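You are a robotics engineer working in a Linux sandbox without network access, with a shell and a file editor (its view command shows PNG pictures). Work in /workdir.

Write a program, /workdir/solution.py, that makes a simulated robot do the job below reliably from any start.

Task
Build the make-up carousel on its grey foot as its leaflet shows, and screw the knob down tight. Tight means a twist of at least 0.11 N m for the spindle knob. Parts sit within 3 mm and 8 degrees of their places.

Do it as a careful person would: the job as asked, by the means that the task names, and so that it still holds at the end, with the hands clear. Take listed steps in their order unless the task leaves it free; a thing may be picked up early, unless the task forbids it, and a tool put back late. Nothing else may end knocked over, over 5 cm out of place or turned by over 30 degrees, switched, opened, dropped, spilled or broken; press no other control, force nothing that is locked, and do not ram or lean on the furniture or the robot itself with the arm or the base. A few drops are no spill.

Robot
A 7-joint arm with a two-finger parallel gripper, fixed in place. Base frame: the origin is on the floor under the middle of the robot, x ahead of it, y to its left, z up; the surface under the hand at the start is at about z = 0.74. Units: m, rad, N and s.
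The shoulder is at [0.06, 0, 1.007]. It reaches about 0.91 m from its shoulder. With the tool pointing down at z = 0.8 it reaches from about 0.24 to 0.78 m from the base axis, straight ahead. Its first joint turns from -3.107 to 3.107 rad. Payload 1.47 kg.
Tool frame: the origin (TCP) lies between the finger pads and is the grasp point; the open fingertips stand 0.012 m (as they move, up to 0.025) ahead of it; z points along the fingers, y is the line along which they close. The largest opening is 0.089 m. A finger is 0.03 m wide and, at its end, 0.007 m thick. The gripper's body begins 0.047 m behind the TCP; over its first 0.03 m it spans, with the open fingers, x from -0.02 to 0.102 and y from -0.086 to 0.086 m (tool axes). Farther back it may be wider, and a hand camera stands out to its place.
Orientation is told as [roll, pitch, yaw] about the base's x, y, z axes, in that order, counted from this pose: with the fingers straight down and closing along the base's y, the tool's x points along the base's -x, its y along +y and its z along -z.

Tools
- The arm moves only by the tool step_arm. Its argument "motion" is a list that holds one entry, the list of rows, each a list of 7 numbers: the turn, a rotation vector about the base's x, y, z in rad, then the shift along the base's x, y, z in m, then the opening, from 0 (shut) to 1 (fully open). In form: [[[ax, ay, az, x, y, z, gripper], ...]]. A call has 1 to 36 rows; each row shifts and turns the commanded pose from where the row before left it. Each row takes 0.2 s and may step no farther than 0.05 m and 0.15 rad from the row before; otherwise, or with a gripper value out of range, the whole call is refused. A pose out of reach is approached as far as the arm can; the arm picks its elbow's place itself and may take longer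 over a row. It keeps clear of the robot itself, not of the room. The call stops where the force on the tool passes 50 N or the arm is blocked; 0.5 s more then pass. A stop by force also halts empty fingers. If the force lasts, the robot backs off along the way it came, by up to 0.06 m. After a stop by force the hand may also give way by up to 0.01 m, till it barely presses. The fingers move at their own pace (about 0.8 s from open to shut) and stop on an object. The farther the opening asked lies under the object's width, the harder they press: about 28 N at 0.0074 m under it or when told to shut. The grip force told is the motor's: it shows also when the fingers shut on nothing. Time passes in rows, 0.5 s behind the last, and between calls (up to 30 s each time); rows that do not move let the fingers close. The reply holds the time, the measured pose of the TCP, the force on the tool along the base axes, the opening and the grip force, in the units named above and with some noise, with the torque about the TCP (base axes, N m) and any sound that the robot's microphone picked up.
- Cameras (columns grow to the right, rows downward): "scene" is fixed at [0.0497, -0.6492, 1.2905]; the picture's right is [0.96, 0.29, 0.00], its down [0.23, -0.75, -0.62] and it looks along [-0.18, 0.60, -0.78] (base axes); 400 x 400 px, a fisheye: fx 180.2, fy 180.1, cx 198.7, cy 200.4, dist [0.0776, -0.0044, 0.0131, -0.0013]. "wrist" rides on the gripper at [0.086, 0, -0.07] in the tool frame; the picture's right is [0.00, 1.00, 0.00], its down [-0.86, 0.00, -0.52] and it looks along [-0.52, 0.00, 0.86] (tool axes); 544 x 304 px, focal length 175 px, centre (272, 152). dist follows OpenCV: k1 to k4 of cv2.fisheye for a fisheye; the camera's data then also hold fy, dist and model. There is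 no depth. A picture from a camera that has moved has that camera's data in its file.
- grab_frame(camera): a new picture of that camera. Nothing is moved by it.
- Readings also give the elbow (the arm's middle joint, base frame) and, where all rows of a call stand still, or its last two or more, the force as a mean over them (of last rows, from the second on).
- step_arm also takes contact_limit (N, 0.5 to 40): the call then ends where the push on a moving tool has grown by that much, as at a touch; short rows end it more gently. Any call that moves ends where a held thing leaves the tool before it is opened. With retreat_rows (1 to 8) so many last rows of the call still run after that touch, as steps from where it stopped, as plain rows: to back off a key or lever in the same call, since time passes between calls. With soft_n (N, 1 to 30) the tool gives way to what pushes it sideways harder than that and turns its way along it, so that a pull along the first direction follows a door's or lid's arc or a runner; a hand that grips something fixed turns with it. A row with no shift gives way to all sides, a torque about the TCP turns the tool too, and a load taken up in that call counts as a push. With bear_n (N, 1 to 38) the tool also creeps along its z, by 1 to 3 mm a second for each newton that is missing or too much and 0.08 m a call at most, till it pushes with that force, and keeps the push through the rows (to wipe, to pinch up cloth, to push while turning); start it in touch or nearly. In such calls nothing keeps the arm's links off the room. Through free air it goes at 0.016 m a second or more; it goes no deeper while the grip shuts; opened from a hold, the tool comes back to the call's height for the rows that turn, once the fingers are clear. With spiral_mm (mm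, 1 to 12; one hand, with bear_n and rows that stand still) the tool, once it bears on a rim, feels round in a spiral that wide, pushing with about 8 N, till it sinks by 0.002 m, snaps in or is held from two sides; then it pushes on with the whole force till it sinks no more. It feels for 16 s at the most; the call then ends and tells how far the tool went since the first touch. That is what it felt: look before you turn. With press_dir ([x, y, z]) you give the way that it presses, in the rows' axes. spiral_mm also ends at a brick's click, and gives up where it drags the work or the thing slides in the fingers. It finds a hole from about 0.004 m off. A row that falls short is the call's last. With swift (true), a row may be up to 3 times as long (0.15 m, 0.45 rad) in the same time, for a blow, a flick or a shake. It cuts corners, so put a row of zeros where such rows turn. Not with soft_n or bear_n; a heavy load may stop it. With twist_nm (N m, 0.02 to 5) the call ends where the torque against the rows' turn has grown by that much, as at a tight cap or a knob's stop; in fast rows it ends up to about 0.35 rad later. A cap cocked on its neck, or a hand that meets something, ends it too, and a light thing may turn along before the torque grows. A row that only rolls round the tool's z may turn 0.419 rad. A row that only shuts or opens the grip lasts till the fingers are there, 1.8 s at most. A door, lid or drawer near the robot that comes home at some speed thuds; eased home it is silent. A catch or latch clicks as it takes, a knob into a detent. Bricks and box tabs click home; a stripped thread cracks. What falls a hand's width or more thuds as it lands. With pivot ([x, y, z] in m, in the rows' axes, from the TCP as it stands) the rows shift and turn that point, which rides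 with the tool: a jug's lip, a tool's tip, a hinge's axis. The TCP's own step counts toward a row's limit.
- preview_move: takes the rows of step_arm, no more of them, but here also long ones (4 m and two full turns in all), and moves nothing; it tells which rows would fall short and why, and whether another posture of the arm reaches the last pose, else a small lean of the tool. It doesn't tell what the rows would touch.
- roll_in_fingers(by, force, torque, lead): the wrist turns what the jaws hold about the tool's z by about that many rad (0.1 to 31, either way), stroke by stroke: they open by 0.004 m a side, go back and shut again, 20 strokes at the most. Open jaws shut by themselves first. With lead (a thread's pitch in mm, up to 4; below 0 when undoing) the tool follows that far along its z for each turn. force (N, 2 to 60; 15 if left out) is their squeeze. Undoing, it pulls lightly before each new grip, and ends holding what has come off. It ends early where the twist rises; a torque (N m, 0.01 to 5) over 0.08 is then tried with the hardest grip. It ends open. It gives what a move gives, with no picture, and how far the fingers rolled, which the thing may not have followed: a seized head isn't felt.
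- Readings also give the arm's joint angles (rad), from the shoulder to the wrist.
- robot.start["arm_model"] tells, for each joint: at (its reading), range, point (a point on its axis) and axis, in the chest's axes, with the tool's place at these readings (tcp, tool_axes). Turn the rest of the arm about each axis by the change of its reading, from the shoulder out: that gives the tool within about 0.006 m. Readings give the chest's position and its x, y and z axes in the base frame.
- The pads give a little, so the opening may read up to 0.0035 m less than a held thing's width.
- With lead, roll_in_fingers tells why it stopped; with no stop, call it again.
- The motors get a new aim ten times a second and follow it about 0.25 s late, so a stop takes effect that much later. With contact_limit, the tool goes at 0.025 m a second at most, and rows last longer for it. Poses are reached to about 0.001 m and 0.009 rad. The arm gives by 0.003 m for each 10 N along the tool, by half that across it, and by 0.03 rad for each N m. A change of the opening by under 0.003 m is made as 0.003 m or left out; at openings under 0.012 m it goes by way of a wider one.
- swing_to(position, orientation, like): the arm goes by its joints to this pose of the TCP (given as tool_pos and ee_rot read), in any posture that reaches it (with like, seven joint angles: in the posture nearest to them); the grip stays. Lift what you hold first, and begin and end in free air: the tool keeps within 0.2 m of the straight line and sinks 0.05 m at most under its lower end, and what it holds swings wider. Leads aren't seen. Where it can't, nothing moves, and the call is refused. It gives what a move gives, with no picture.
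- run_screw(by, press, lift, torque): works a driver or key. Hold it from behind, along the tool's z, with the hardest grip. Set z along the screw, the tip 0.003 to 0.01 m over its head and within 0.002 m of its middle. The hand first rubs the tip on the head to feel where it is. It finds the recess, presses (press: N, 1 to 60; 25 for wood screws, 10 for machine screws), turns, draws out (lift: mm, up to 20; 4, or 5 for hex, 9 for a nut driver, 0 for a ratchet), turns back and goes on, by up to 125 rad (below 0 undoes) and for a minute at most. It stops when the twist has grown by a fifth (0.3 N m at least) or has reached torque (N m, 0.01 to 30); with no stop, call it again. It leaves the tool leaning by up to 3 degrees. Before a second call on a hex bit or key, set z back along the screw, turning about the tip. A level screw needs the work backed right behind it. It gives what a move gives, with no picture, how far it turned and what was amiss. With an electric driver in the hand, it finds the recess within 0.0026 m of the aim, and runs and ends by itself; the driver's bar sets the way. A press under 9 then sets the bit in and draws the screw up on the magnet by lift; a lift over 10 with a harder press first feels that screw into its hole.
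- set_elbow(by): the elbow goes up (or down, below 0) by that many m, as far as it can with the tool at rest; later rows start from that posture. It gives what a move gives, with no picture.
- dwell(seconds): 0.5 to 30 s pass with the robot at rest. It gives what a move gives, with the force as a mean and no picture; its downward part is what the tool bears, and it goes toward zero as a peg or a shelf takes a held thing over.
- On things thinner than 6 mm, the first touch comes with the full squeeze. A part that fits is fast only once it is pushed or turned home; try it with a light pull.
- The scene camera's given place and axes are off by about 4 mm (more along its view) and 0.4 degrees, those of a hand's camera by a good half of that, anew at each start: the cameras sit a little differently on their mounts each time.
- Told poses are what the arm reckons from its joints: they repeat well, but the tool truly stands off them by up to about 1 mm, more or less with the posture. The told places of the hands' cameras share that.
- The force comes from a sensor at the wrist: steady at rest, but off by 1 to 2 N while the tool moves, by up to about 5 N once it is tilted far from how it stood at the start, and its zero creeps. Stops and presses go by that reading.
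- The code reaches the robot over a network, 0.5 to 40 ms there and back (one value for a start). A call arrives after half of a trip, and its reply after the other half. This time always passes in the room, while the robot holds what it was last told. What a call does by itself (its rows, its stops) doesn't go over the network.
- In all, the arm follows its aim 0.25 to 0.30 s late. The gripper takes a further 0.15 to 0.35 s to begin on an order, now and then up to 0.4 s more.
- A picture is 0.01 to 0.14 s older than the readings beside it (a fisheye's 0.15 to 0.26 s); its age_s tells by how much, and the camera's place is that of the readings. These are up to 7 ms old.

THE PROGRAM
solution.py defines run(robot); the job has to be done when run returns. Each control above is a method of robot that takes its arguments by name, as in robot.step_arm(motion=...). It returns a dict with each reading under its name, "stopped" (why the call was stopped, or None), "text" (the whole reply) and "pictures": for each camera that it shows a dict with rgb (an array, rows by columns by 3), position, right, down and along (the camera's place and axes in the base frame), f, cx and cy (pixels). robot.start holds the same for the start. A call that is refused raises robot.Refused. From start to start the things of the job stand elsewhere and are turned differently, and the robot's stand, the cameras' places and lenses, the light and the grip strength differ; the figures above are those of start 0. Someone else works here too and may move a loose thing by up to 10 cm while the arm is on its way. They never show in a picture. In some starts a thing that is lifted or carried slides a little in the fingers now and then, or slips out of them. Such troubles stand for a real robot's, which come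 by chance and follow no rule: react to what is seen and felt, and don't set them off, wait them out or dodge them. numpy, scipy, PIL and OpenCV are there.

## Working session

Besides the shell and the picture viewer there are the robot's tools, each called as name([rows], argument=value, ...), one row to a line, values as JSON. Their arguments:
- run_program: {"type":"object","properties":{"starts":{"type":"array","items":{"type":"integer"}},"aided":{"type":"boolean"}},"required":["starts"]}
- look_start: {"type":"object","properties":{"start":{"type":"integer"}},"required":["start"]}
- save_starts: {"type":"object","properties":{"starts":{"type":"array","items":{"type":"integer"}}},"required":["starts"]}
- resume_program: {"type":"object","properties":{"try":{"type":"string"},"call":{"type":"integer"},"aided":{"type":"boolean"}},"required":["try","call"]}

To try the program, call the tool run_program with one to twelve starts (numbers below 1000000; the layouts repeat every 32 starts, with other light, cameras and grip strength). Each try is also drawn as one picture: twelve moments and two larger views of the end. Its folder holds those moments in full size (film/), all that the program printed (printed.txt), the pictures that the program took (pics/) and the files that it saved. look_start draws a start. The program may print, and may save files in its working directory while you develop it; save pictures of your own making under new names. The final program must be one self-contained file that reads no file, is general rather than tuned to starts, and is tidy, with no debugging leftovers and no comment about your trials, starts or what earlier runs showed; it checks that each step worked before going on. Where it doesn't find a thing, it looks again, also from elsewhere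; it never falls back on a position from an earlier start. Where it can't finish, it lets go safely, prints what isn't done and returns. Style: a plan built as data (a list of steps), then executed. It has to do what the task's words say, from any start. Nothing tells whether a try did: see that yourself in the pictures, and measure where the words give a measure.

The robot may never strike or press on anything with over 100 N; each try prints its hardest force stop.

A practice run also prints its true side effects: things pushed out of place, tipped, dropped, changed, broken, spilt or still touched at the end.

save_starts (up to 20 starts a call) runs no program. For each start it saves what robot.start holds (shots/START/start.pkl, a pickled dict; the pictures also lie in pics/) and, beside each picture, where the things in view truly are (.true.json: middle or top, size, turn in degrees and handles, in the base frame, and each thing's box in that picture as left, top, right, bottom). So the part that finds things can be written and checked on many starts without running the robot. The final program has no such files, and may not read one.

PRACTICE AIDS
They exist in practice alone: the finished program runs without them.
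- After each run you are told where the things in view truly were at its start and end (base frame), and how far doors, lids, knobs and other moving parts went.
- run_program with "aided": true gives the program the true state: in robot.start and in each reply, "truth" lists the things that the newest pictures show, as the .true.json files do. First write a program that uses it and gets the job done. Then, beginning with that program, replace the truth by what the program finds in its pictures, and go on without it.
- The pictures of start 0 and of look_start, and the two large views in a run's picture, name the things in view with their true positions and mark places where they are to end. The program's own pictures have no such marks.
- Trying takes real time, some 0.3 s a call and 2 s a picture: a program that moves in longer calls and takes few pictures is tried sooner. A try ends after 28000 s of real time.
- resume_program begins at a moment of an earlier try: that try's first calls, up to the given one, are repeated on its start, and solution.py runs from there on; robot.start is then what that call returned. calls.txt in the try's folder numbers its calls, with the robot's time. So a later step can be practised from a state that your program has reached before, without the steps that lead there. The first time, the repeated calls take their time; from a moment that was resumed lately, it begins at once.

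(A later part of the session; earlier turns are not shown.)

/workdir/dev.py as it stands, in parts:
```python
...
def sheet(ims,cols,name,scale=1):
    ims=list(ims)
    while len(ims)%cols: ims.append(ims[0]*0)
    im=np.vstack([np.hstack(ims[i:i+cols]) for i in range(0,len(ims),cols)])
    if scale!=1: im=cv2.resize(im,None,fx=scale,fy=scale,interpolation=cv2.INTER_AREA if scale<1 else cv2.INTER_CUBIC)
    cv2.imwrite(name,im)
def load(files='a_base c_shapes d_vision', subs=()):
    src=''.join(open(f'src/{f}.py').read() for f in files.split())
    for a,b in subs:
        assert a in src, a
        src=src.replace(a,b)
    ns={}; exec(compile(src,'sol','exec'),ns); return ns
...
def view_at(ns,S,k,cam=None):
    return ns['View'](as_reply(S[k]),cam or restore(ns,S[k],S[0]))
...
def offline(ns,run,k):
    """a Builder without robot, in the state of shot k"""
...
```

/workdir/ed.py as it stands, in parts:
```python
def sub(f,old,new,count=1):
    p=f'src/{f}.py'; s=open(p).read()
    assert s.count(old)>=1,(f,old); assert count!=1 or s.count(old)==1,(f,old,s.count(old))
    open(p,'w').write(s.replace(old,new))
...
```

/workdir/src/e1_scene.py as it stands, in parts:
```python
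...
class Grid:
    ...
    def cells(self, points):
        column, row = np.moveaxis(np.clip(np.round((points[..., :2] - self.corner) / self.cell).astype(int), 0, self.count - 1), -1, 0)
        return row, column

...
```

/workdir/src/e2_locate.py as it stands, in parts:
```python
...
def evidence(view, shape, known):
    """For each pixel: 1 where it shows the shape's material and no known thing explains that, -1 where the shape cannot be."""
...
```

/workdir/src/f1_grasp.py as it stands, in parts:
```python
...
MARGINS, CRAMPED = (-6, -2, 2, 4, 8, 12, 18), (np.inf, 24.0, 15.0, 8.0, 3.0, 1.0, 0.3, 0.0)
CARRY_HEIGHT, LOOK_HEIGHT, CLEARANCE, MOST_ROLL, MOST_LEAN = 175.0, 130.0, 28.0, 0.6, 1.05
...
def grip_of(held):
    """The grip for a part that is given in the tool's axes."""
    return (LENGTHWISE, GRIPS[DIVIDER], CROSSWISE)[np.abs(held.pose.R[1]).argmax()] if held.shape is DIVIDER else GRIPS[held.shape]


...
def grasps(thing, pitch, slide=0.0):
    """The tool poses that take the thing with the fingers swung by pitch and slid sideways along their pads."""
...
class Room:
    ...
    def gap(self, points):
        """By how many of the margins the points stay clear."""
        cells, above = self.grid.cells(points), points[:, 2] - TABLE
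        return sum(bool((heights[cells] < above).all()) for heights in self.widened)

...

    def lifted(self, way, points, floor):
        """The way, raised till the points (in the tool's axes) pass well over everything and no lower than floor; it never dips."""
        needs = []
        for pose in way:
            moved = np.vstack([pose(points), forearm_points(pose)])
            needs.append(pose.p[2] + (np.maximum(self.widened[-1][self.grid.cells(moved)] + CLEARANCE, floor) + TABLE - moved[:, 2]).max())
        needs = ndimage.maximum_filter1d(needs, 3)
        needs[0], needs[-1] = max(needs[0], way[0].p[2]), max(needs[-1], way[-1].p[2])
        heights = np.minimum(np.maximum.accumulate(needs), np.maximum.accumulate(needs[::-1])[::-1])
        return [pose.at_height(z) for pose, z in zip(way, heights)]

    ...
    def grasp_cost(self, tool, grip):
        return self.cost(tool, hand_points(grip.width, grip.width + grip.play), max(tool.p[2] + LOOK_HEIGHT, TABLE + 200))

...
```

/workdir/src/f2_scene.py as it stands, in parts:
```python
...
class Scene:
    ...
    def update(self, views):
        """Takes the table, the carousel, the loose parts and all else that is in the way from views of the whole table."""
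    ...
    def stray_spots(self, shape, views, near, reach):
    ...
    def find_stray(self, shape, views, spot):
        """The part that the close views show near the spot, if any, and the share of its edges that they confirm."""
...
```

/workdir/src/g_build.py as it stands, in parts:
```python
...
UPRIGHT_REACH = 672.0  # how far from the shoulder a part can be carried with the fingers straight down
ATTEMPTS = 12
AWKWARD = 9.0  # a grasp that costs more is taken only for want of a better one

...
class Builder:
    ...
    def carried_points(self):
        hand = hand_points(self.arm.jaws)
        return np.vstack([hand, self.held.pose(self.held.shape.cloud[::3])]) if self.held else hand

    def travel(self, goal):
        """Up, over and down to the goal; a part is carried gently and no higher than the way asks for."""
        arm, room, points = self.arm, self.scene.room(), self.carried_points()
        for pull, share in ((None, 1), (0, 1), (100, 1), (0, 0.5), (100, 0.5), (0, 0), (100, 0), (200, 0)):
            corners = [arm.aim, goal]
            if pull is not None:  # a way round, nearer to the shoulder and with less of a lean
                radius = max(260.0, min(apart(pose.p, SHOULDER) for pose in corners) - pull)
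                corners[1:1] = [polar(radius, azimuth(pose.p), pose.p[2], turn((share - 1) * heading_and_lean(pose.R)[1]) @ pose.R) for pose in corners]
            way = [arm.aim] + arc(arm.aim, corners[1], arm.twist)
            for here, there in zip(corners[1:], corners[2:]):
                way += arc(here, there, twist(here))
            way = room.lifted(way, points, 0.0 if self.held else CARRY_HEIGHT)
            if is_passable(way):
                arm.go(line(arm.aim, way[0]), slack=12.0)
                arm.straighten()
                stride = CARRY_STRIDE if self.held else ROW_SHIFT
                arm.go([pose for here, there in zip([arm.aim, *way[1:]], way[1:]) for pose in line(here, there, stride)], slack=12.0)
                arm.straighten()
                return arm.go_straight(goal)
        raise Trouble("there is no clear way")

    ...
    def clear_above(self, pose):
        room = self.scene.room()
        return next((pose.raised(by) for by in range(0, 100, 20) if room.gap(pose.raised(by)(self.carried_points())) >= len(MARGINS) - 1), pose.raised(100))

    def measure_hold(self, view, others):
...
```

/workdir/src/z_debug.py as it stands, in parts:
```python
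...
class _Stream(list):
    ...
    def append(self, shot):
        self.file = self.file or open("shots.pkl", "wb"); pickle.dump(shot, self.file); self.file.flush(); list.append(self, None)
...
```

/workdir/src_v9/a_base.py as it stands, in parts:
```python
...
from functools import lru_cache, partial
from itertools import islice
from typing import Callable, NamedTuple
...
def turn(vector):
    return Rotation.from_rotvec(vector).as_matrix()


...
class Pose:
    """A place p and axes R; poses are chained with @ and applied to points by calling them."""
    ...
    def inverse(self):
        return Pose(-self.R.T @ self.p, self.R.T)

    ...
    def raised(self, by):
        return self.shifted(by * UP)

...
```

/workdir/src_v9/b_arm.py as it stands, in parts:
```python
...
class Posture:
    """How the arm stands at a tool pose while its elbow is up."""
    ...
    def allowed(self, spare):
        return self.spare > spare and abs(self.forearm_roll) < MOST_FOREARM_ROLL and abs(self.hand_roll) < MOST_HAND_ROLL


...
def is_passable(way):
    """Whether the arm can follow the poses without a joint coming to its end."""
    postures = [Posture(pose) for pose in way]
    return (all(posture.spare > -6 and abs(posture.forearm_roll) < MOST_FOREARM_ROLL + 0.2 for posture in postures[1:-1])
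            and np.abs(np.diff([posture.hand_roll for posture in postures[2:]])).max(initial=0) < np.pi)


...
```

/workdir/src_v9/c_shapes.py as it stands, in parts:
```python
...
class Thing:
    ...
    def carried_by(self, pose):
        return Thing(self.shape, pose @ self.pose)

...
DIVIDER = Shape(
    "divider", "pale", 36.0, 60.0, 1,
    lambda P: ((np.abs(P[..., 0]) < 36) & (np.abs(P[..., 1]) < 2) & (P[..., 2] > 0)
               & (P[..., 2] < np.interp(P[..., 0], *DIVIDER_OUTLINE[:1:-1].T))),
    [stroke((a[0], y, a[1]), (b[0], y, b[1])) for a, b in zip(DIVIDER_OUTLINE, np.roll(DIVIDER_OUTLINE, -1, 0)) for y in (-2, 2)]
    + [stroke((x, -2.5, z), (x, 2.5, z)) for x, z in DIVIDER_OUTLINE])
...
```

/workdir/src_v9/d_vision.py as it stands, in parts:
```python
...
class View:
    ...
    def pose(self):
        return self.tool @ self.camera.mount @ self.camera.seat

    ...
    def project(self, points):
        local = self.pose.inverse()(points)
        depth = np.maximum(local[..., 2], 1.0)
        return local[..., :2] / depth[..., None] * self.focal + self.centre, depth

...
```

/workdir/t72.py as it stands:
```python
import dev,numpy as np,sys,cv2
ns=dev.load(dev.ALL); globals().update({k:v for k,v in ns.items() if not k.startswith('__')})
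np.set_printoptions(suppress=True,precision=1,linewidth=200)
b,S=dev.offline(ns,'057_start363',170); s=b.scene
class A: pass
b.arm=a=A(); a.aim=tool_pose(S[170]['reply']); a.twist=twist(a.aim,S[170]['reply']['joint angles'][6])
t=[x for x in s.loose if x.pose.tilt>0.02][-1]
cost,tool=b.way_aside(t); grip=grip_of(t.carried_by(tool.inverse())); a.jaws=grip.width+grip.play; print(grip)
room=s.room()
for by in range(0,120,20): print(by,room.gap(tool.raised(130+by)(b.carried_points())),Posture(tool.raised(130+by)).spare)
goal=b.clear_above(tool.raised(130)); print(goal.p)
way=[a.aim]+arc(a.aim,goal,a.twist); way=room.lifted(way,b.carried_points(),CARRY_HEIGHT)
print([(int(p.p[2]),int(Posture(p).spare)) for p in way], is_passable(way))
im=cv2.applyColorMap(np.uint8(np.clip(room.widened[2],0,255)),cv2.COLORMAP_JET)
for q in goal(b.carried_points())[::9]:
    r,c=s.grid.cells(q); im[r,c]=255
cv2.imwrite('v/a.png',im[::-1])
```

View /workdir/v/a.png

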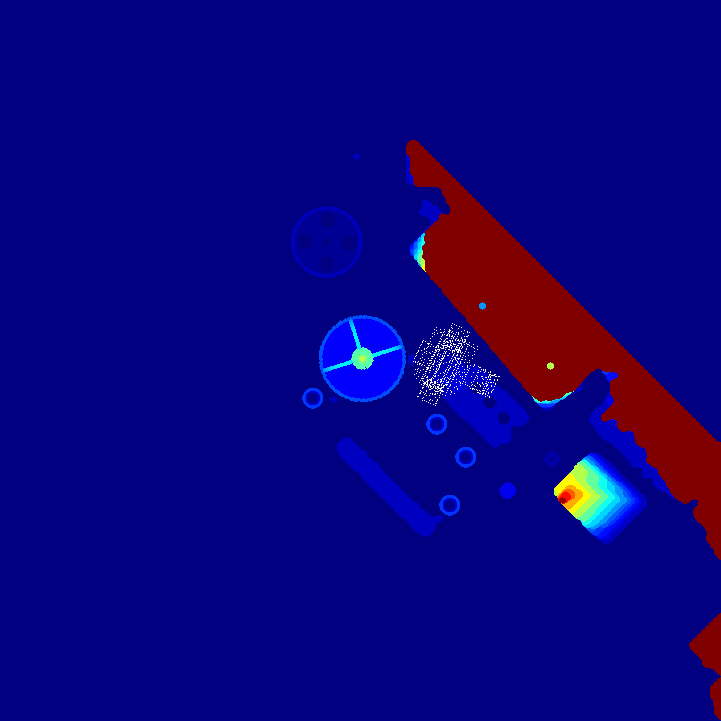

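```bash
cd /workdir && cp -r src src_v10 && cat ed.py && python - <<'E'
from ed import *
sub('src/g_build.py','''        room = self.scene.room()
        return next((pose.raised(by) for by in range(0, 100, 20) if room.gap(pose.raised(by)(self.carried_points())) >= len(MARGINS) - 1), pose.raised(100))
''','''        """The pose, or a higher one within reach where that gives the hand more room."""
        room, points = self.scene.room(), self.carried_points()
        higher = [pose.raised(by) for by in range(20, 101, 20) if Posture(pose.raised(by)).allowed(0)]
        return max([pose] + higher, key=lambda option: min(room.gap(option(points)), len(MARGINS) - 1))
''')
sub('src/g_build.py','''        for pull, share in ((None, 1), (0, 1), (100, 1), (0, 0.5), (100, 0.5), (0, 0), (100, 0), (200, 0)):
''','''        for margin, (pull, share) in product((18, 8), DETOURS):
''')
sub('src/g_build.py','''room.lifted(way, points, 0.0 if self.held else CARRY_HEIGHT)''','''room.lifted(way, points, margin, 0.0 if self.held else CARRY_HEIGHT)''')
sub('src/g_build.py','''ATTEMPTS = 12
''','''DETOURS = ((None, 1), (0, 1), (100, 1), (0, 0.5), (100, 0.5), (0, 0), (100, 0), (200, 0))  # how far drawn in, and the share of the lean kept
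ATTEMPTS = 12
''')
sub('src/a_base.py','from itertools import islice','from itertools import islice, product')
sub('src/f1_grasp.py','''    def lifted(self, way, points, floor):
        """The way, raised till the points (in the tool's axes) pass well over everything and no lower than floor; it never dips."""
        needs = []
''','''    def lifted(self, way, points, margin, floor):
        """The way, raised till the points (in the tool's axes) pass well over all within margin and no lower than floor; it never dips."""
        widened, needs = self.widened[MARGINS.index(margin)], []
''')
sub('src/f1_grasp.py','self.widened[-1][self.grid.cells(moved)]','widened[self.grid.cells(moved)]')
sub('src/b_arm.py','''for posture in postures[1:-1])
            and np.abs''','''for posture in postures[1:-1])
            and postures[-1].spare > -14 and np.abs''')
E
cat >> t72.py <<'E'
a.go=lambda poses,slack=0: print('go',len(poses),poses[-1].p,min(Posture(p).spare for p in poses)); a.straighten=lambda:None; a.go_straight=lambda g:print('straight',g.p)
b.travel(goal)
E
sed -i 's/room.lifted(way,b.carried_points(),CARRY_HEIGHT)/room.lifted(way,b.carried_points(),18,CARRY_HEIGHT)/' t72.py; python t72.py | tail -6 | cut -c1-200
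```

```text
def sub(f,old,new,count=1):
    p=f'src/{f}.py'; s=open(p).read()
    assert s.count(old)>=1,(f,old); assert count!=1 or s.count(old)==1,(f,old,s.count(old))
    open(p,'w').write(s.replace(old,new))
def between(f,a,b,new):
    p=f'src/{f}.py'; s=open(p).read(); i=s.index(a); j=s.index(b,i+len(a)) if b else len(s)
    open(p,'w').write(s[:i]+new+s[j:])
20 5 7.454495340322296
40 5 2.1513419310535937
60 5 -3.7296376866669334
80 5 -10.17254058614219
100 6 -17.161892091935442
[488.7 515.2 993.6]Traceback (most recent call last):
  File "<stdin>", line 2, in <module>
  File "/workdir/ed.py", line 2, in sub
    p=f'src/{f}.py'; s=open(p).read()
                       ~~~~^^^
FileNotFoundError: [Errno 2] No such file or directory: 'src/src/g_build.py.py'
Traceback (most recent call last):
  File "/workdir/t72.py", line 12, in <module>
    way=[a.aim]+arc(a.aim,goal,a.twist); way=room.lifted(way,b.carried_points(),18,CARRY_HEIGHT)
                                             ~~~~~~~~~~~^^^^^^^^^^^^^^^^^^^^^^^^^^^^^^^^^^^^^^^^
TypeError: Room.lifted() takes 4 positional arguments but 5 were given
```

```bash
cd /workdir && python - <<'E'
from ed import *
sub('g_build','''        room = self.scene.room()
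        return next((pose.raised(by) for by in range(0, 100, 20) if room.gap(pose.raised(by)(self.carried_points())) >= len(MARGINS) - 1), pose.raised(100))
''','''        """The pose, or a higher one within reach where that gives the hand more room."""
        room, points = self.scene.room(), self.carried_points()
        higher = [pose.raised(by) for by in range(20, 101, 20) if Posture(pose.raised(by)).allowed(0)]
        return max([pose] + higher, key=lambda option: min(room.gap(option(points)), len(MARGINS) - 1))
''')
sub('g_build','''        for pull, share in ((None, 1), (0, 1), (100, 1), (0, 0.5), (100, 0.5), (0, 0), (100, 0), (200, 0)):
''','''        for margin, (pull, share) in product((18, 8), DETOURS):
''')
sub('g_build','''room.lifted(way, points, 0.0 if self.held else CARRY_HEIGHT)''','''room.lifted(way, points, margin, 0.0 if self.held else CARRY_HEIGHT)''')
sub('g_build','''ATTEMPTS = 12
''','''DETOURS = ((None, 1), (0, 1), (100, 1), (0, 0.5), (100, 0.5), (0, 0), (100, 0), (200, 0))  # how far drawn in, and the share of the lean kept
ATTEMPTS = 12
''')
sub('a_base','from itertools import islice','from itertools import islice, product')
sub('f1_grasp','''    def lifted(self, way, points, floor):
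        """The way, raised till the points (in the tool's axes) pass well over everything and no lower than floor; it never dips."""
        needs = []
''','''    def lifted(self, way, points, margin, floor):
        """The way, raised till the points (in the tool's axes) pass well over all within margin and no lower than floor; it never dips."""
        widened, needs = self.widened[MARGINS.index(margin)], []
''')
sub('f1_grasp','self.widened[-1][self.grid.cells(moved)]','widened[self.grid.cells(moved)]')
sub('b_arm','''for posture in postures[1:-1])
            and np.abs''','''for posture in postures[1:-1])
            and postures[-1].spare > -14 and np.abs''')
E
python t72.py | tail -6 | cut -c1-200
```

```text
100 6 -17.161892091935442
[488.7 515.2 893.6]
[(1069, 150), (1026, 165), (1026, 159), (1026, 153), (1026, 146), (1026, 141), (1026, 134), (1026, 128), (1026, 121), (1026, 115), (1026, 109), (1026, 103), (1026, 96), (1026, 90), (1026, 84), (1026, 
go 1 [ -83.1  562.1 1069.9] 150.29299232194478
go 34 [488.7 515.2 935.7] 1.5721803815353042
straight [488.7 515.2 893.6]
```

```bash
cd /workdir && cat t70.py show.py; grep -n "TROUBLE\|stray\|draw\|STEP\|surveyed\|SEAT" runs/057_start365/log.txt | sed -n '/divider 1/,$p' | cut -c1-230 | head -50
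```

```text
import dev,sys,numpy as np
ns=dev.load(dev.ALL); globals().update({k:v for k,v in ns.items() if not k.startswith('__')})
b,S=dev.offline(ns,'057_start365',182); s=b.scene
V=[dev.view_at(ns,S,j,b.camera) for j in (180,181,182)]
print([(t.shape.name,t.middle.round()) for t in s.things() if t.shape is DIVIDER])
G=s.evidence(V,DIVIDER); ims=[]
for v,g in zip(V,G): ims.append(cv2.cvtColor(np.uint8(127+127*g),cv2.COLOR_GRAY2BGR))
dev.sheet(ims,3,'v/a.png')
print([x.round() for x in islice(s.stray_spots(DIVIDER,V,np.array([400,500,760.]),170),3)])
th,sup=s.find_stray(DIVIDER,V,np.array([386,518,786.])); print(th.middle,np.degrees(th.pose.tilt),sup)
import dev,sys,numpy as np,cv2
S=dev.shots(sys.argv[1])['shots']; ks=[int(k) for k in sys.argv[2:]]; ims=[]
for k in ks:
    im=S[k]['pic']['rgb'][...,::-1].copy(); cv2.putText(im,str(k),(3,14),0,.5,(0,0,255)); ims.append(im)
dev.sheet(ims,min(3,len(ims)) if len(ims)!=4 else 2,'v/a.png',1 if len(ims)>4 else 1.4)
101:[542 #81 c362] STEP divider 1 into its groove
102:[542 #81 c362] STEP divider 1 into its groove
106:[562 #84 c374] STEP   dropped at [456. 477. 828.] from axis 133
107:[562 #84 c374] TROUBLE forced drop || []
117:[630 #88 c408] TROUBLE the divider does not go in || []
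119:[671 #99 c444] surveyed missing {} moved [] carousel [325.58 501.43 740.  ] r[-0.0, -0.0, 1.752]
132:[739 #104 c478] TROUBLE stopped in row 8: the held thing left the tool; the commanded pose is now the measured one || ['stopped in row 8: the held thing left the tool; the commanded pose is now the measured one']
134:[761 #108 c493] UNSEATED divider 3  | err [-54.6  35.1  16. ] mytilt 0 yaw -3 tilt 66
135:[761 #108 c493] UNSEATED divider 3  | err [-1.7 -2.1 16. ] mytilt 0 yaw -93 tilt 66
136:[761 #108 c493] UNSEATED divider 3  | err [-91.8 -17.8  16. ] mytilt 0 yaw 87 tilt 66
137:[761 #108 c493] UNSEATED divider 3  | err [-38.9 -55.   16. ] mytilt 0 yaw 177 tilt 66
138:[799 #111 c506] stray divider [509.91 562.55 760.54] r[-0.438, -0.044, 2.181] 0.15 [487.86 554.25 770.  ] | err [128.1  55.3   2.7] mytilt 20 yaw 22 tilt 66
140:[844 #122 c540] surveyed missing {'divider': 1} moved [] carousel [325.28 501.27 740.  ] r[-0.0, -0.0, 1.73]
141:[878 #125 c553] UNSEATED divider 3  | err [-54.4  35.2  16. ] mytilt 0 yaw -3 tilt 66
142:[878 #125 c553] UNSEATED divider 3  | err [-1.6 -2.1 16. ] mytilt 0 yaw -93 tilt 66
143:[878 #125 c553] UNSEATED divider 3  | err [-91.7 -17.6  16. ] mytilt 0 yaw 87 tilt 66
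144:[878 #125 c553] UNSEATED divider 3  | err [-38.9 -54.9  16. ] mytilt 0 yaw 177 tilt 66
145:[913 #128 c566] stray divider [539.9  543.16 797.44] r[-0.997, -1.36, -0.438] 0.11 [487.78 553.77 770.  ] | err [  7.9 147.   19.5] mytilt 96 yaw -172 tilt 0
146:[940 #131 c581] stray divider [398.5  517.84 772.67] r[-0.798, -0.934, 1.595] 0.43 [377.34 525.16 783.  ] | err [0.5 1.8 0.7] mytilt 62 yaw -1 tilt 66
147:[940 #131 c581] draw 13.15 [33.81  9.06  0.  ] True
148:[966 #131 c587] TROUBLE the divider is out of the hand's reach || []
149:[992 #134 c603] UNSEATED divider 3  | err [-57.2  34.5  16. ] mytilt 0 yaw 0 tilt 66
150:[992 #134 c603] UNSEATED divider 3  | err [-2.2  0.5 16. ] mytilt 0 yaw -90 tilt 66
151:[992 #134 c603] UNSEATED divider 3  | err [-91.2 -20.4  16. ] mytilt 0 yaw 90 tilt 66
152:[992 #134 c603] UNSEATED divider 3  | err [-36.3 -54.4  16. ] mytilt 0 yaw -180 tilt 66
153:[1031 #137 c618] stray divider [483.37 585.16 790.93] r[1.319, -0.869, 2.031] 0.14 [487.84 553.66 770.  ] | err [113.3  47.1  14.1] mytilt 72 yaw 61 tilt 66
154:[1073 #148 c652] surveyed missing {'divider': 1} moved [] carousel [340.13 505.26 740.  ] r[-0.0, -0.0, 1.794]
155:[1103 #151 c664] UNSEATED divider 3  | err [-57.2  34.6  16. ] mytilt 0 yaw 0 tilt 66
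156:[1103 #151 c664] UNSEATED divider 3  | err [-2.3  0.4 16. ] mytilt 0 yaw -90 tilt 66
157:[1103 #151 c664] UNSEATED divider 3  | err [-91.4 -20.3  16. ] mytilt 0 yaw 90 tilt 66
158:[1103 #151 c664] UNSEATED divider 3  | err [-36.5 -54.5  16. ] mytilt 0 yaw -180 tilt 66
159:[1139 #154 c677] stray divider [378.44 529.29 757.  ] r[-0.0, -0.0, -2.363] 0.18 [388.15 537.05 778.  ] | err [-8.6 14.3  1. ] mytilt 0 yaw 122 tilt 66
160:[1168 #157 c691] stray divider [587.35 -87.11 745.  ] r[0.0, 0.0, 2.454] 0.09 [ 628.15 -122.95  853.  ] | err [  45.3 -479.1    0. ] mytilt 0 yaw -83 tilt 0
161:[1194 #160 c705] stray divider [423.59 489.24 789.21] r[-0.674, -1.489, -0.247] 0.08 [392.15 481.05 803.  ] | err [11.6 -9.2  1.5] mytilt 93 yaw -34 tilt 66
174:[1258 #166 c740] STEP divider 2 into its groove
175:[1258 #166 c740] STEP divider 2 into its groove
180:[1284 #169 c754] STEP   dropped at [504. 429. 982.] from axis 181
181:[1284 #169 c754] TROUBLE forced drop || []
183:[1331 #176 c784] stray divider [492.22 402.88 758.96] r[-1.165, 1.284, -1.287] 0.29 [516.65 390.17 753.  ] | err [ 0.1  0.8 -0.1] mytilt 90 yaw 0 tilt 90
184:[1355 #179 c797] stray divider [491.88 402.33 758.3 ] r[-1.143, 1.287, -1.284] 0.38 [540.65 442.17 743.  ] | err [-0.3  0.1 -0.5] mytilt 90 yaw -0 tilt 90
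185:[1378 #182 c809] stray divider [417.04 484.28 745.  ] r[0.0, 0.0, 2.495] 0.07 [424.65 474.17 843.  ] | err [ 30.  -30.7 -11. ] mytilt 0 yaw 40 tilt 66
187:[1420 #193 c843] surveyed missing {'divider': 1} moved [] carousel [340.02 505.18 740.  ] r[-0.0, -0.0, 1.8]
188:[1476 #199 c869] stray divider [509.74 404.   782.65] r[-1.133, 2.051, -0.583] 0.14 [540.65 426.17 748.  ] | err [10.6  3.6  4.3] mytilt 130 yaw -17 tilt 90
189:[1500 #202 c882] stray divider [425.46 486.45 740.  ] r[0.0, 0.0, 2.826] 0.08 [424.65 474.17 843.  ] | err [ 38.5 -28.6 -16. ] mytilt 0 yaw 59 tilt 66
190:[1526 #204 c893] stray divider [1002.56  291.82  757.  ] r[0.0, 0.0, 2.037] 0.10 [975.02 317.68 770.  ] | err [ 480.6 -107.2   28. ] mytilt 0 yaw -147 tilt 90
191:[1553 #207 c907] stray divider [385.06 493.19 740.  ] r[-0.0, -0.0, -2.811] 0.11 [388.02 533.18 783.  ] | err [ -1.9 -21.8 -16. ] mytilt 0 yaw 96 tilt 66
192:[1580 #210 c920] stray divider [ 597.71 -102.72  745.  ] r[0.0, 0.0, -0.856] 0.11 [ 632.02 -122.82  908.  ] | err [  75.7 -501.7   16. ] mytilt 0 yaw 47 tilt 90
209:[1672 #215 c966] TROUBLE the divider does not go in || []
210:[1721 #221 c993] stray divider [510.33 403.73 783.34] r[-1.137, 2.064, -0.563] 0.14 [540.65 426.17 748.  ] | err [10.9  3.6  4.6] mytilt 131 yaw -17 tilt 90
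211:[1745 #224 c1006] stray divider [427.71 523.88 763.57] r[0.925, 0.417, -0.855] 0.08 [424.65 474.17 848.  ] | err [ 39.6 -17.   -5.7] mytilt 56 yaw -141 tilt 66
```

```bash
cd /workdir && cat src/d_vision.py
```

```text
# ---------------------------------------------------------------- pictures, and fitting shapes to their edges

def camera_pose(picture):
    axes = np.c_[picture["right"], picture["down"], picture["along"]]
    return Pose(1000 * np.array(picture["position"]), Rotation.from_matrix(axes).as_matrix())


def tones(rgb):
    """Red and blue against green, and brightness, as logarithms: shade changes the last alone."""
    red, green, blue = np.moveaxis(np.log(np.asarray(rgb, np.float32) + 8), -1, 0)
    return np.stack([red - green, blue - green, green], -1)


def step(value, low, high):
    return np.clip((value - low) / (high - low), 0, 1)


def disc(radius):
    return cv2.getStructuringElement(cv2.MORPH_ELLIPSE, (2 * radius + 1,) * 2)


class Colour:
    """The tones of a picture's pixels against those of the table, and tests for the materials on it."""

    def __init__(self, rgb, wood):
        smooth = cv2.GaussianBlur(rgb.astype(np.float32), (0, 0), 0.8)
        self.red, self.blue, self.light = np.moveaxis(tones(smooth) - wood, -1, 0)
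        warm = self.red + 0.45 * np.maximum(self.blue, -0.05)
        self.warm = np.where(smooth[..., 0] > 243, np.maximum(warm, 0), warm)
        self.glare = step(smooth[..., 1], 225, 245) * step(self.light, 0.2, 0.3)
        self.lit = step(self.light, -1.9, -1.5)
        self.neutral = step(-np.abs(self.warm + 0.07), -0.17, -0.12)

    def wood(self):
        return step(-np.abs(self.warm), -0.11, -0.07) * step(-self.blue, -0.17, -0.11) * step(self.blue, -0.33, -0.25) * step(self.light, -1.2, -0.9)

    def brown(self):
        return step(self.warm, 0.0, 0.05) * step(-self.blue, -0.28, -0.2) * step(self.blue, -0.1, -0.02) * step(-self.light, 0.2, 0.4) * self.lit

    def green(self):
        return step(-self.red, 0.33, 0.45) * step(-self.blue, -0.36, -0.28) * self.lit

    def pink(self):
        return step(self.warm, 0.1, 0.2) * step(self.blue, 0.18, 0.28)

    def grey(self):
        return step(self.blue, 0.14, 0.24) * step(-self.blue, -0.52, -0.44) * self.neutral * self.lit

    def white(self):
        return step(self.blue, 0.1, 0.2) * self.neutral * step(self.light, -0.15, 0.12)

    def black(self):
        return step(self.blue + 0.12 * step(-self.light, 0.6, 1.1), 0.04, 0.14) * step(-self.warm, -0.15, -0.08) * step(-self.light, 0.25, 0.55)

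    def brass(self):
        return np.maximum(step(-self.blue, 0.14, 0.3) * self.lit, self.glare)

    def steel(self):
        return 5 * np.clip(0.6 * self.blue - self.red, -0.1, 0.22)

    def greenish(self):
        return step(-self.red - 0.75 * np.maximum(self.blue, 0), 0.08, 0.28)

    def pinkish(self):
        return step(self.warm, 0.12, 0.22) * step(self.blue, 0.0, 0.1)

    def pale(self):
        return step(self.blue, 0.03, 0.13) * step(-self.blue, -0.52, -0.44) * step(self.red + 0.75 * self.blue, -0.4, -0.2) * (1 - self.pinkish())

    def dark(self):
        return np.maximum(self.pale() * step(-self.light, 0.25, 0.55), step(-self.light, 1.1, 1.5))

    def yellowish(self):
        return np.maximum(step(-self.blue, 0.12, 0.26), self.glare)

    def glint(self):
        """Small bright spots; bright lines do not count."""
        ends = [np.round(4 + np.outer((-4, 4), toward(angle)[:2])).astype(int).tolist() for angle in np.arange(8) * np.pi / 8]
        lines = [cv2.morphologyEx(self.light, cv2.MORPH_OPEN, cv2.line(np.zeros((9, 9), np.uint8), *pair, 1)) for pair in ends]
        return step(self.light - np.max(lines, 0), 0.04, 0.4) * step(self.light, -0.6, -0.4) * (1 - self.greenish()) * (1 - self.pinkish())


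# Lenient tests, which a material passes on all its faces, also in shade.
MAY_BE = {"green": Colour.greenish, "pink": Colour.pinkish, "pale": Colour.pale, "black": Colour.dark, "brass": Colour.yellowish, "steel": Colour.pale}


class Camera:
    """What is learnt about the hand's camera: its true seat on the mount and the table's colour in it."""

    def __init__(self, reply):
        self.mount = tool_pose(reply).inverse() @ camera_pose(reply["pictures"]["wrist"])
        self.seat = Pose()
        self.wood_samples = []
        self.wood = np.array([0.2, -0.33, 5.1], np.float32)

    def learn_wood(self, rgb):
        seen = tones(rgb[:170:3, ::3]).reshape(-1, 3)
        red, blue, light = seen.T
        self.wood_samples.append(seen[(red > 0) & (red < 0.36) & (blue < -0.15) & (blue > -0.55) & (light > 4.7)])
        samples = np.vstack(self.wood_samples)
        if len(samples) > 300:
            self.wood = np.median(samples, 0)


class View:
    """One picture of the hand's camera."""

    def __init__(self, reply, camera):
        picture = reply["pictures"]["wrist"]
        self.camera, self.opening, self.rgb = camera, 1000 * reply["opening"], np.asarray(picture["rgb"])
        self.focal, self.centre = picture["f"], np.array([picture["cx"], picture["cy"]]) - 0.5
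        self.tool = Pose(tool_pose(reply).p, camera_pose(picture).R @ camera.mount.R.T)
        smooth = cv2.GaussianBlur(self.rgb.astype(np.float32), (0, 0), 0.6)
        self.signal = smooth @ np.float32([[0.3, 1.2, 0], [0.5, -1.2, -1.2], [0.2, 0, 1.2]]) / float(np.exp(camera.wood[2]))
        self.clear, self.images = self.past_the_hand(), {}

    @property
    def pose(self):
        return self.tool @ self.camera.mount @ self.camera.seat

    def past_the_hand(self):
        mask = np.zeros(self.rgb.shape[:2], np.uint8)
        for block in hand_blocks(self.opening)[:10]:
            corners = self.project(self.tool(block_points(block, 1e3)))[0]
            cv2.fillConvexPoly(mask, cv2.convexHull(np.round(corners).astype(np.int32)), 1)
        mask[int(0.9 * len(mask)):] = 1
        return 1 - cv2.dilate(mask, np.ones((3, 3), np.uint8), borderType=cv2.BORDER_CONSTANT, borderValue=1)

    def project(self, points):
        local = self.pose.inverse()(points)
        depth = np.maximum(local[..., 2], 1.0)
        return local[..., :2] / depth[..., None] * self.focal + self.centre, depth

    def rays(self, pixels):
        return unit(np.c_[(pixels - self.centre) / self.focal, np.ones(len(pixels))] @ self.pose.R.T)

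    def pick(self, image, pixels, mode=cv2.INTER_LINEAR):
        """The image's values at rows of pixels; zero outside of it."""
        pixels = np.clip(pixels, -9, 9999).astype(np.float32)
        values = cv2.remap(image, pixels.reshape(-1, pixels.shape[-2], 2), None, mode)
        return values.reshape(pixels.shape[:-1] + image.shape[2:])

    def shows(self, pixels):
        return self.pick(self.clear, pixels, cv2.INTER_NEAREST) > 0

    def image(self, test):
        """For each pixel, how well its colour passes the test."""
        if test not in self.images:
            self.images[test] = test(Colour(self.rgb, self.camera.wood)).astype(np.float32)
        return self.images[test]

    def covered_by(self, thing):
        """The pixels at which the thing shows."""
        (pixels, depth), mask = self.project(thing.points), np.zeros(self.clear.shape, np.uint8)
        column, row = np.round(pixels[(pixels >= 0).all(1) & (pixels < np.subtract(mask.shape[::-1], 1)).all(1)]).astype(int).T
        mask[row, column] = 1
        return cv2.dilate(mask, disc(1 + int(1.8 * self.focal / max(depth.mean(), 60)))) > 0

    def share(self, thing, test):
        """How well the colours where the thing should show pass the test; None where it is far off or out of view."""
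        pixels = self.project(thing.points)[0]
        shown = self.shows(pixels)
        if shown.mean() > (0.6 if thing.shape.radius < 50 else 0.3) and np.linalg.norm(thing.middle - self.pose.p) < 450 + thing.shape.radius:
            return float(self.pick(self.image(test), pixels)[shown].mean())


def depths(eye, rays, thing):
    """How far each ray from the eye goes till it meets the thing."""
    shape, back = thing.shape, thing.pose.inverse()
    origin, rays, size = back(eye), rays @ back.R.T, np.hypot(shape.radius, shape.height / 2)
    offset = shape.height / 2 * UP - origin
    middle = rays @ offset
    near = offset @ offset - middle ** 2 < size ** 2
    steps = middle[near, None] + np.arange(-size, size, 1.5)
    hits = inside(shape, origin + steps[..., None] * rays[near, None]) & (steps > 0)
    result = np.full(len(rays), np.inf)
    result[near] = np.where(hits, steps, np.inf).min(1)
    return result


class Trace:
    """The edges of a thing that a view shows, and on which of their sides its material should be seen."""
    SIDE = 1.5  # pixels

    def __init__(self, view, thing, others, most=400):
        self.view, eye = view, view.pose.p
        self.material = view.image(MAY_BE[thing.shape.material])
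        edges = thing.shape.outline(thing.pose.inverse()(eye))
        if thing.shape is not FINGERS:
            edges = edges[view.shows(view.project(thing.pose(edges[:, :3]))[0])][::1 + len(edges) // (2 * most)]
        self.points, self.tangents = thing.pose(edges[:, :3]), edges[:, 3:] @ thing.pose.R.T
        pixels, normals = self.in_picture(Pose())[1:]
        things = [thing] + [other for other in others if other is not thing]
        rays = view.rays(np.vstack([pixels + side * self.SIDE * normals for side in (0, -1, 1)]))
        met = np.array([depths(eye, rays, other) for other in things]).reshape(len(things), 3, -1)
        alike = np.array([other.shape.material == thing.shape.material for other in things])
        keep = met[:, 0].min(0) > np.linalg.norm(self.points - eye, axis=1) - 1.5
        self.sides = (alike[met[:, 1:].argmin(0)] & np.isfinite(met[:, 1:].min(0)))[:, keep]
        self.points, self.tangents = self.points[keep], self.tangents[keep]

    def __len__(self):
        return len(self.points)

    def in_picture(self, move):
        """The points after a move, their pixels and the edges' normals there."""
        points = move(self.points)
        pixels = self.view.project(points)[0]
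        along = unit(self.view.project(points + 0.1 * self.tangents @ move.R.T)[0] - pixels + 1e-12)
        return points, pixels, np.c_[-along[:, 1], along[:, 0]]

    def agreement(self, pixels, normals):
        """How well the material lies on the right sides of edges at these pixels (any number for each point, points last)."""
        seen = [self.view.pick(self.material, pixels + side * self.SIDE * normals) for side in (-1, 1)]
        first, second = [0.2 + 0.8 * np.where(expected, share, 1 - share) for expected, share in zip(self.sides, seen)]
        return first * second

    def merits(self, shifts):
        """For each shift of the thing and each point, how clear an edge is there."""
        view, (points, _, normals) = self.view, self.in_picture(Pose())
        pixels = view.project(points + shifts[:, None])[0]
        change = np.linalg.norm(view.pick(view.signal, pixels + 0.6 * normals) - view.pick(view.signal, pixels - 0.6 * normals), axis=-1)
        return (0.1 + np.sqrt(np.minimum(change, 0.3))) * self.agreement(pixels, normals) * view.shows(pixels)

    def match(self, move, reach):
        """For each point: how far off the picture's edge is (pixels), how clear it is, and how the pixel moves with the point."""
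        view, (points, pixels, normals) = self.view, self.in_picture(move)
        offsets = np.arange(-reach - 1, reach + 1.01, 0.25)
        across = pixels + offsets[:, None, None] * normals
        profile = view.pick(view.signal, across, cv2.INTER_CUBIC)
        contrast = np.linalg.norm(profile[4:] - profile[:-4], axis=-1)
        before, here, after, offsets = contrast[:-2], contrast[1:-1], contrast[2:], offsets[3:-3]
        agreement = self.agreement(across[3:-3], normals)
        merit = (here > before) * (here >= after) * np.sqrt(here) * agreement * np.exp(-(offsets[:, None] / reach) ** 2)
        best = (merit.argmax(0), np.arange(len(points)))
        error = offsets[best[0]] + 0.125 * (before - after)[best] / np.minimum((before - 2 * here + after)[best], -1e-9)
        weight = here[best] ** 2 / (here[best] ** 2 + 0.07 ** 2) * agreement[best] * (merit[best] > 0)
        slope = np.c_[normals * view.focal, -(normals * (pixels - view.centre)).sum(1)] / view.project(points)[1][:, None]
        return points, np.where(weight > 0, error, 0.0), weight, slope @ view.pose.R.T


def traces(views, things, others, most=400):
    every = [Trace(view, thing, [*things, *others], most) for view in views for thing in things]
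    return [trace for trace in every if len(trace)]


def search(views, things, span, turns=(np.zeros(3),), others=(), axes=np.eye(3)):
    """The move (a shift within span along the first two axes, and one of the turns) after which the things' edges show best."""
    pivot = things[0].pose.p
    spacing = max(0.6, 0.7 * min(view.project(pivot[None])[1][0] / view.focal for view in views))
    steps = np.arange(-np.ceil(span / spacing), np.ceil(span / spacing) + 1) * spacing
    shifts = np.array([(x, y, 0) for x in steps for y in steps if np.hypot(x, y) <= span + spacing / 2]) @ axes.T
    best = (-1.0, Pose())
    for vector in turns:
        move = Pose(pivot, turn(vector)) @ Pose(-pivot)
        found = traces(views, [thing.carried_by(move) for thing in things], others, 150)
        merits = sum((trace.merits(shifts).sum(1) for trace in found), np.zeros(len(shifts))) / (5 + sum(map(len, found)))
        if merits.max() > best[0]:
            best = (merits.max(), move.shifted(shifts[merits.argmax()]))
    return best[1]


def height_merits(view, thing, others, lifts):
    """How well the thing's edges show if it is raised by each of the lifts; edges that slide along themselves don't count."""
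    trace = Trace(view, thing, others)
    if not len(trace):
        return np.zeros(len(lifts))
    (_, pixels, normals), raised = trace.in_picture(Pose()), trace.in_picture(Pose(UP))[1]
    weights = step(np.abs(((raised - pixels) * normals).sum(1)), 0.08, 0.4)
    return trace.merits(lifts[:, None] * UP) @ weights / (weights.sum() + 1)


LEVEL = (5, 5, 1e-3, 1e-5, 1e-5, 0.2)
REACHES = (3, 2.5, 2, 1.5, 1.5, 1.2, 1.2)


def fit(views, bodies, slack=LEVEL, others=(), reaches=REACHES, frame=None, camera_slack=None):
    """Moves the bodies (each a list of things) onto their edges in the views.

    slack is the expected error of each pose: a shift and a turn in the axes of frame, about its origin.
    With camera_slack the camera moves on its mount too, and the wide open fingers count as well.
    Gives each body's move and the share of its edges that the pictures confirm.
    """
    camera, moves = views[0].camera, [Pose() for _ in bodies]
    stiffness = 1 / np.r_[np.tile(slack, len(bodies)), camera_slack or (1e-6,) * 6] ** 2
    frames = [frame or Pose(things[0].pose.p) for things in bodies]
    fingers = [Trace(view, Thing(FINGERS, view.tool @ Pose(-20 * UP)), ()) for view in views if camera_slack]
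    moved = np.zeros(len(stiffness))
    for number, reach in enumerate(reaches):
        if number in (0, len(reaches) // 2):
            found = [(k, move.inverse(), trace) for k, move in enumerate(moves)
                     for trace in traces(views, [thing.carried_by(move) for thing in bodies[k]], others)]
        matrix, vector, support = np.diag(stiffness), -stiffness * moved, np.zeros((len(bodies), 2))
        for k, back, trace in found + [(None, None, trace) for trace in fingers]:
            (points, error, weight, slope), eye = trace.match(Pose() if k is None else moves[k] @ back, reach), trace.view.pose
            rows = np.zeros((len(error), len(moved)))
            rows[:, -6:] = -np.c_[slope @ eye.R, np.cross(points - eye.p, slope) @ eye.R]
            if k is not None:
                rows[:, 6 * k:6 * k + 6] = np.c_[slope @ frames[k].R, np.cross(points - frames[k].p, slope) @ frames[k].R]
                support[k] += (weight * (np.abs(error) < 0.8)).sum(), len(error)
            weight = weight / (1 + (3 * error / reach) ** 2) ** 2 / (0.2 if k is None else 0.6) ** 2
            matrix += rows.T @ (rows * weight[:, None])
            vector += rows.T @ (weight * error)
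        change = np.linalg.solve(matrix, vector)
        moved += change
        nudges = [Pose(part[:3], turn(part[3:])) for part in change.reshape(-1, 6)]
        moves = [about @ nudge @ about.inverse() @ move for about, nudge, move in zip(frames, nudges, moves)]
        if camera_slack:
            camera.seat = camera.seat @ nudges[-1]
    return moves, support[:, 0] / np.maximum(support[:, 1], 12)
```

```bash
cd /workdir && python show.py 057_start365 129 130 131 108 && cat > t73.py <<'E'
import dev,numpy as np,sys,cv2
ns=dev.load(dev.ALL); globals().update({k:v for k,v in ns.items() if not k.startswith('__')})
np.set_printoptions(suppress=True,precision=1,linewidth=200)
b,S=dev.offline(ns,'057_start365',131); s=b.scene
t=Thing(DIVIDER,Pose([398.5,517.84,772.67],turn([-0.798,-0.934,1.595])))
print(t.middle,s.carousel.p,t.pose.R.T.round(2)*100)
room=s.room()
for pitch in (0,0.2,-0.2,0.42,-0.42,0.63,-0.63):
  for slide in (0,-9,9,-16,16,-22,22,-30,30):
    for tool in grasps(t,pitch,slide):
        g=grip_of(t.carried_by(tool.inverse())); c=room.grasp_cost(tool,g)
        if c<np.inf: print(pitch,slide,g.width,round(c,1),tool.p,t.pose.inverse()(tool.p))
E
python t73.py
```

```text
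[372.5 512.8 786.7] [325.3 501.2 740. ] [[-20.  98.  -3.]
 [-45. -12. -88.]
 [-87. -17.  47.]]
0.2 -9 71.5 8.3 [368.  512.3 800.2] [ 0.  -9.9 40.3]
0.2 -16 71.5 3.3 [361.3 511.  801.6] [ 0.  -7.9 47. ]
0.2 -22 71.5 15.3 [355.5 509.8 802.8] [ 0.  -6.2 52.8]
-0.2 9 71.5 8.6 [368.  512.3 800.2] [ 0.  -9.9 40.3]
-0.2 16 71.5 3.6 [361.3 511.  801.6] [ 0.  -7.9 47. ]
-0.2 22 71.5 15.6 [355.5 509.8 802.8] [ 0.  -6.2 52.8]
0.42 -22 71.5 24.3 [355.2 509.9 809.3] [  0.  -11.8  56.1]
0.42 -30 71.5 8.3 [348.  508.5 812.6] [  0.  -11.3  64. ]
-0.42 22 71.5 24.6 [355.2 509.9 809.3] [  0.  -11.8  56.1]
-0.42 30 71.5 8.6 [348.  508.5 812.6] [  0.  -11.3  64. ]
```

View /workdir/v/a.png

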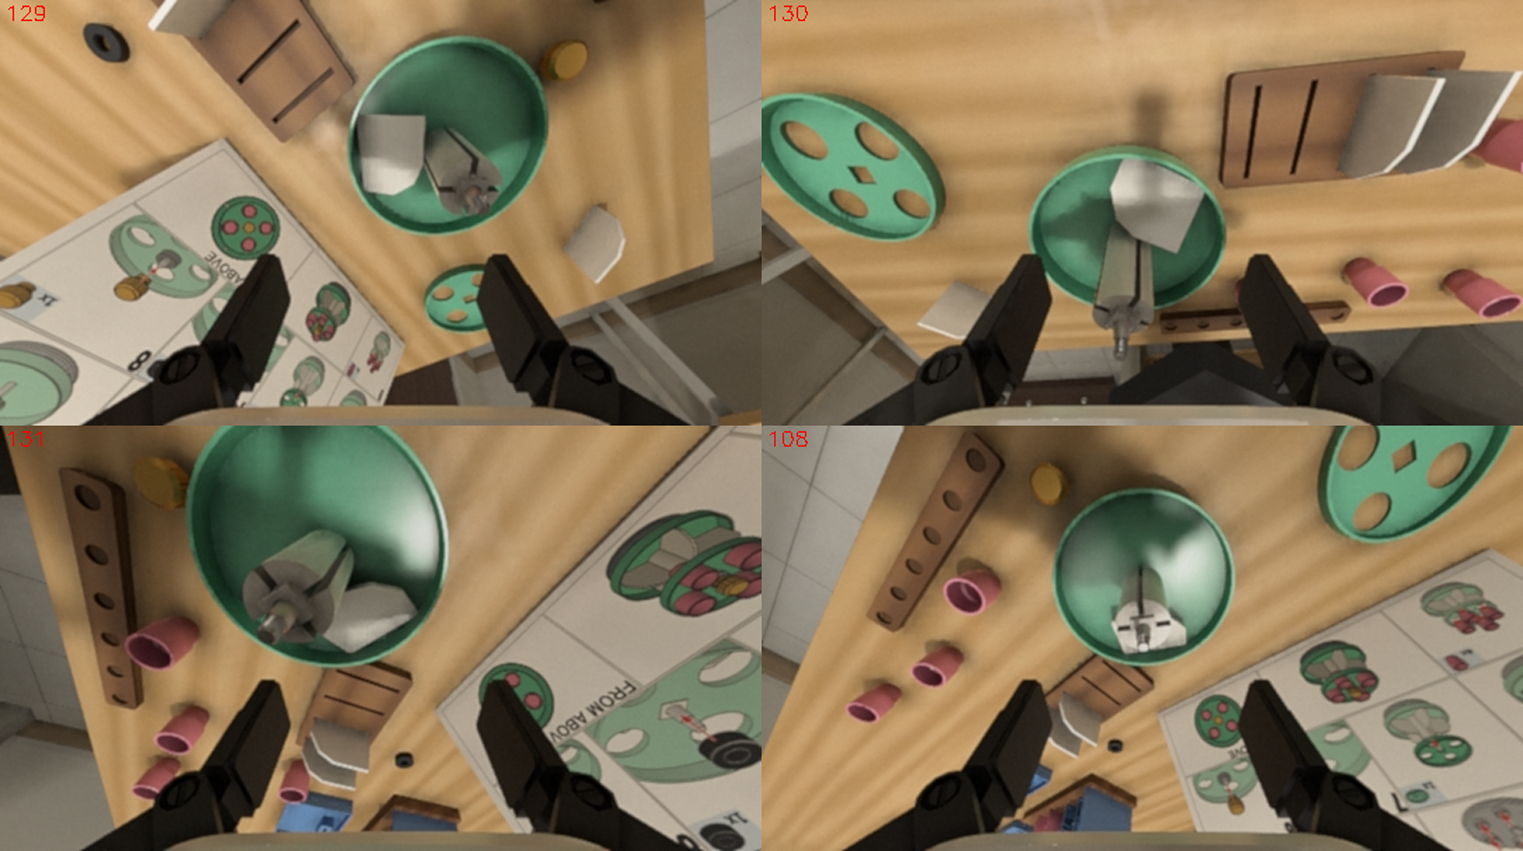

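```bash
cd /workdir && cat > t70.py <<'E'
import dev,sys,numpy as np
ns=dev.load(dev.ALL); globals().update({k:v for k,v in ns.items() if not k.startswith('__')})
np.set_printoptions(suppress=True,precision=1,linewidth=200)
ims=[]
for k,true in ((108,(372,513,786)),(125,(372,513,786)),(134,(387,515,786)),(151,(387,515,786)),(154,(387,515,786)),(207,(387,515,786))):
    b,S=dev.offline(ns,'057_start365',k); s=b.scene
    V=[dev.view_at(ns,S,j,b.camera) for j in (k-2,k-1,k)]
    G=s.evidence(V,DIVIDER)
    for v,g in zip(V,G):
        im=cv2.addWeighted(cv2.cvtColor(np.uint8(127+127*g),cv2.COLOR_GRAY2BGR),0.6,v.rgb[...,::-1].copy(),0.4,0); cv2.circle(im,tuple(np.int32(v.project(np.array([true],float))[0][0])),3,(0,0,255),-1); ims.append(im)
    print(k,[x.round() for x in islice(s.stray_spots(DIVIDER,V,np.array([330,500,760.]),170),3)])
    th,sup=s.find_stray(DIVIDER,V,np.array(true,float)); print('   ',th.middle,np.degrees(th.pose.tilt),sup)
dev.sheet(ims,3,'v/a.png')
E
python t70.py
```

```text
108 [array([488., 555., 770.])]
    [373.8 511.9 790.7] 23.694472425675382 0.1655357558772249
125 [array([485., 555., 770.])]
    [373.  521.1 773.4] 122.25062007889606 0.1552936101217993
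134 [array([485., 555., 770.]), array([390., 508., 793.]), array([386., 564., 743.])]
    [386.1 515.7 785.7] 68.16605313675697 0.28404367760210286
151 []
    [396.7 526.4 780.3] 60.85572678071926 0.16148714655374427
154 [array([390., 520., 773.]), array([426., 476., 743.]), array([358., 568., 743.])]
    [386.3 515.5 785.6] 67.41468973094567 0.5703738958582837
207 [array([390., 532., 773.]), array([426., 488., 743.]), array([306., 556., 748.])]
    [385.8 516.  784.4] 69.66808821009089 0.5129523215355811
```

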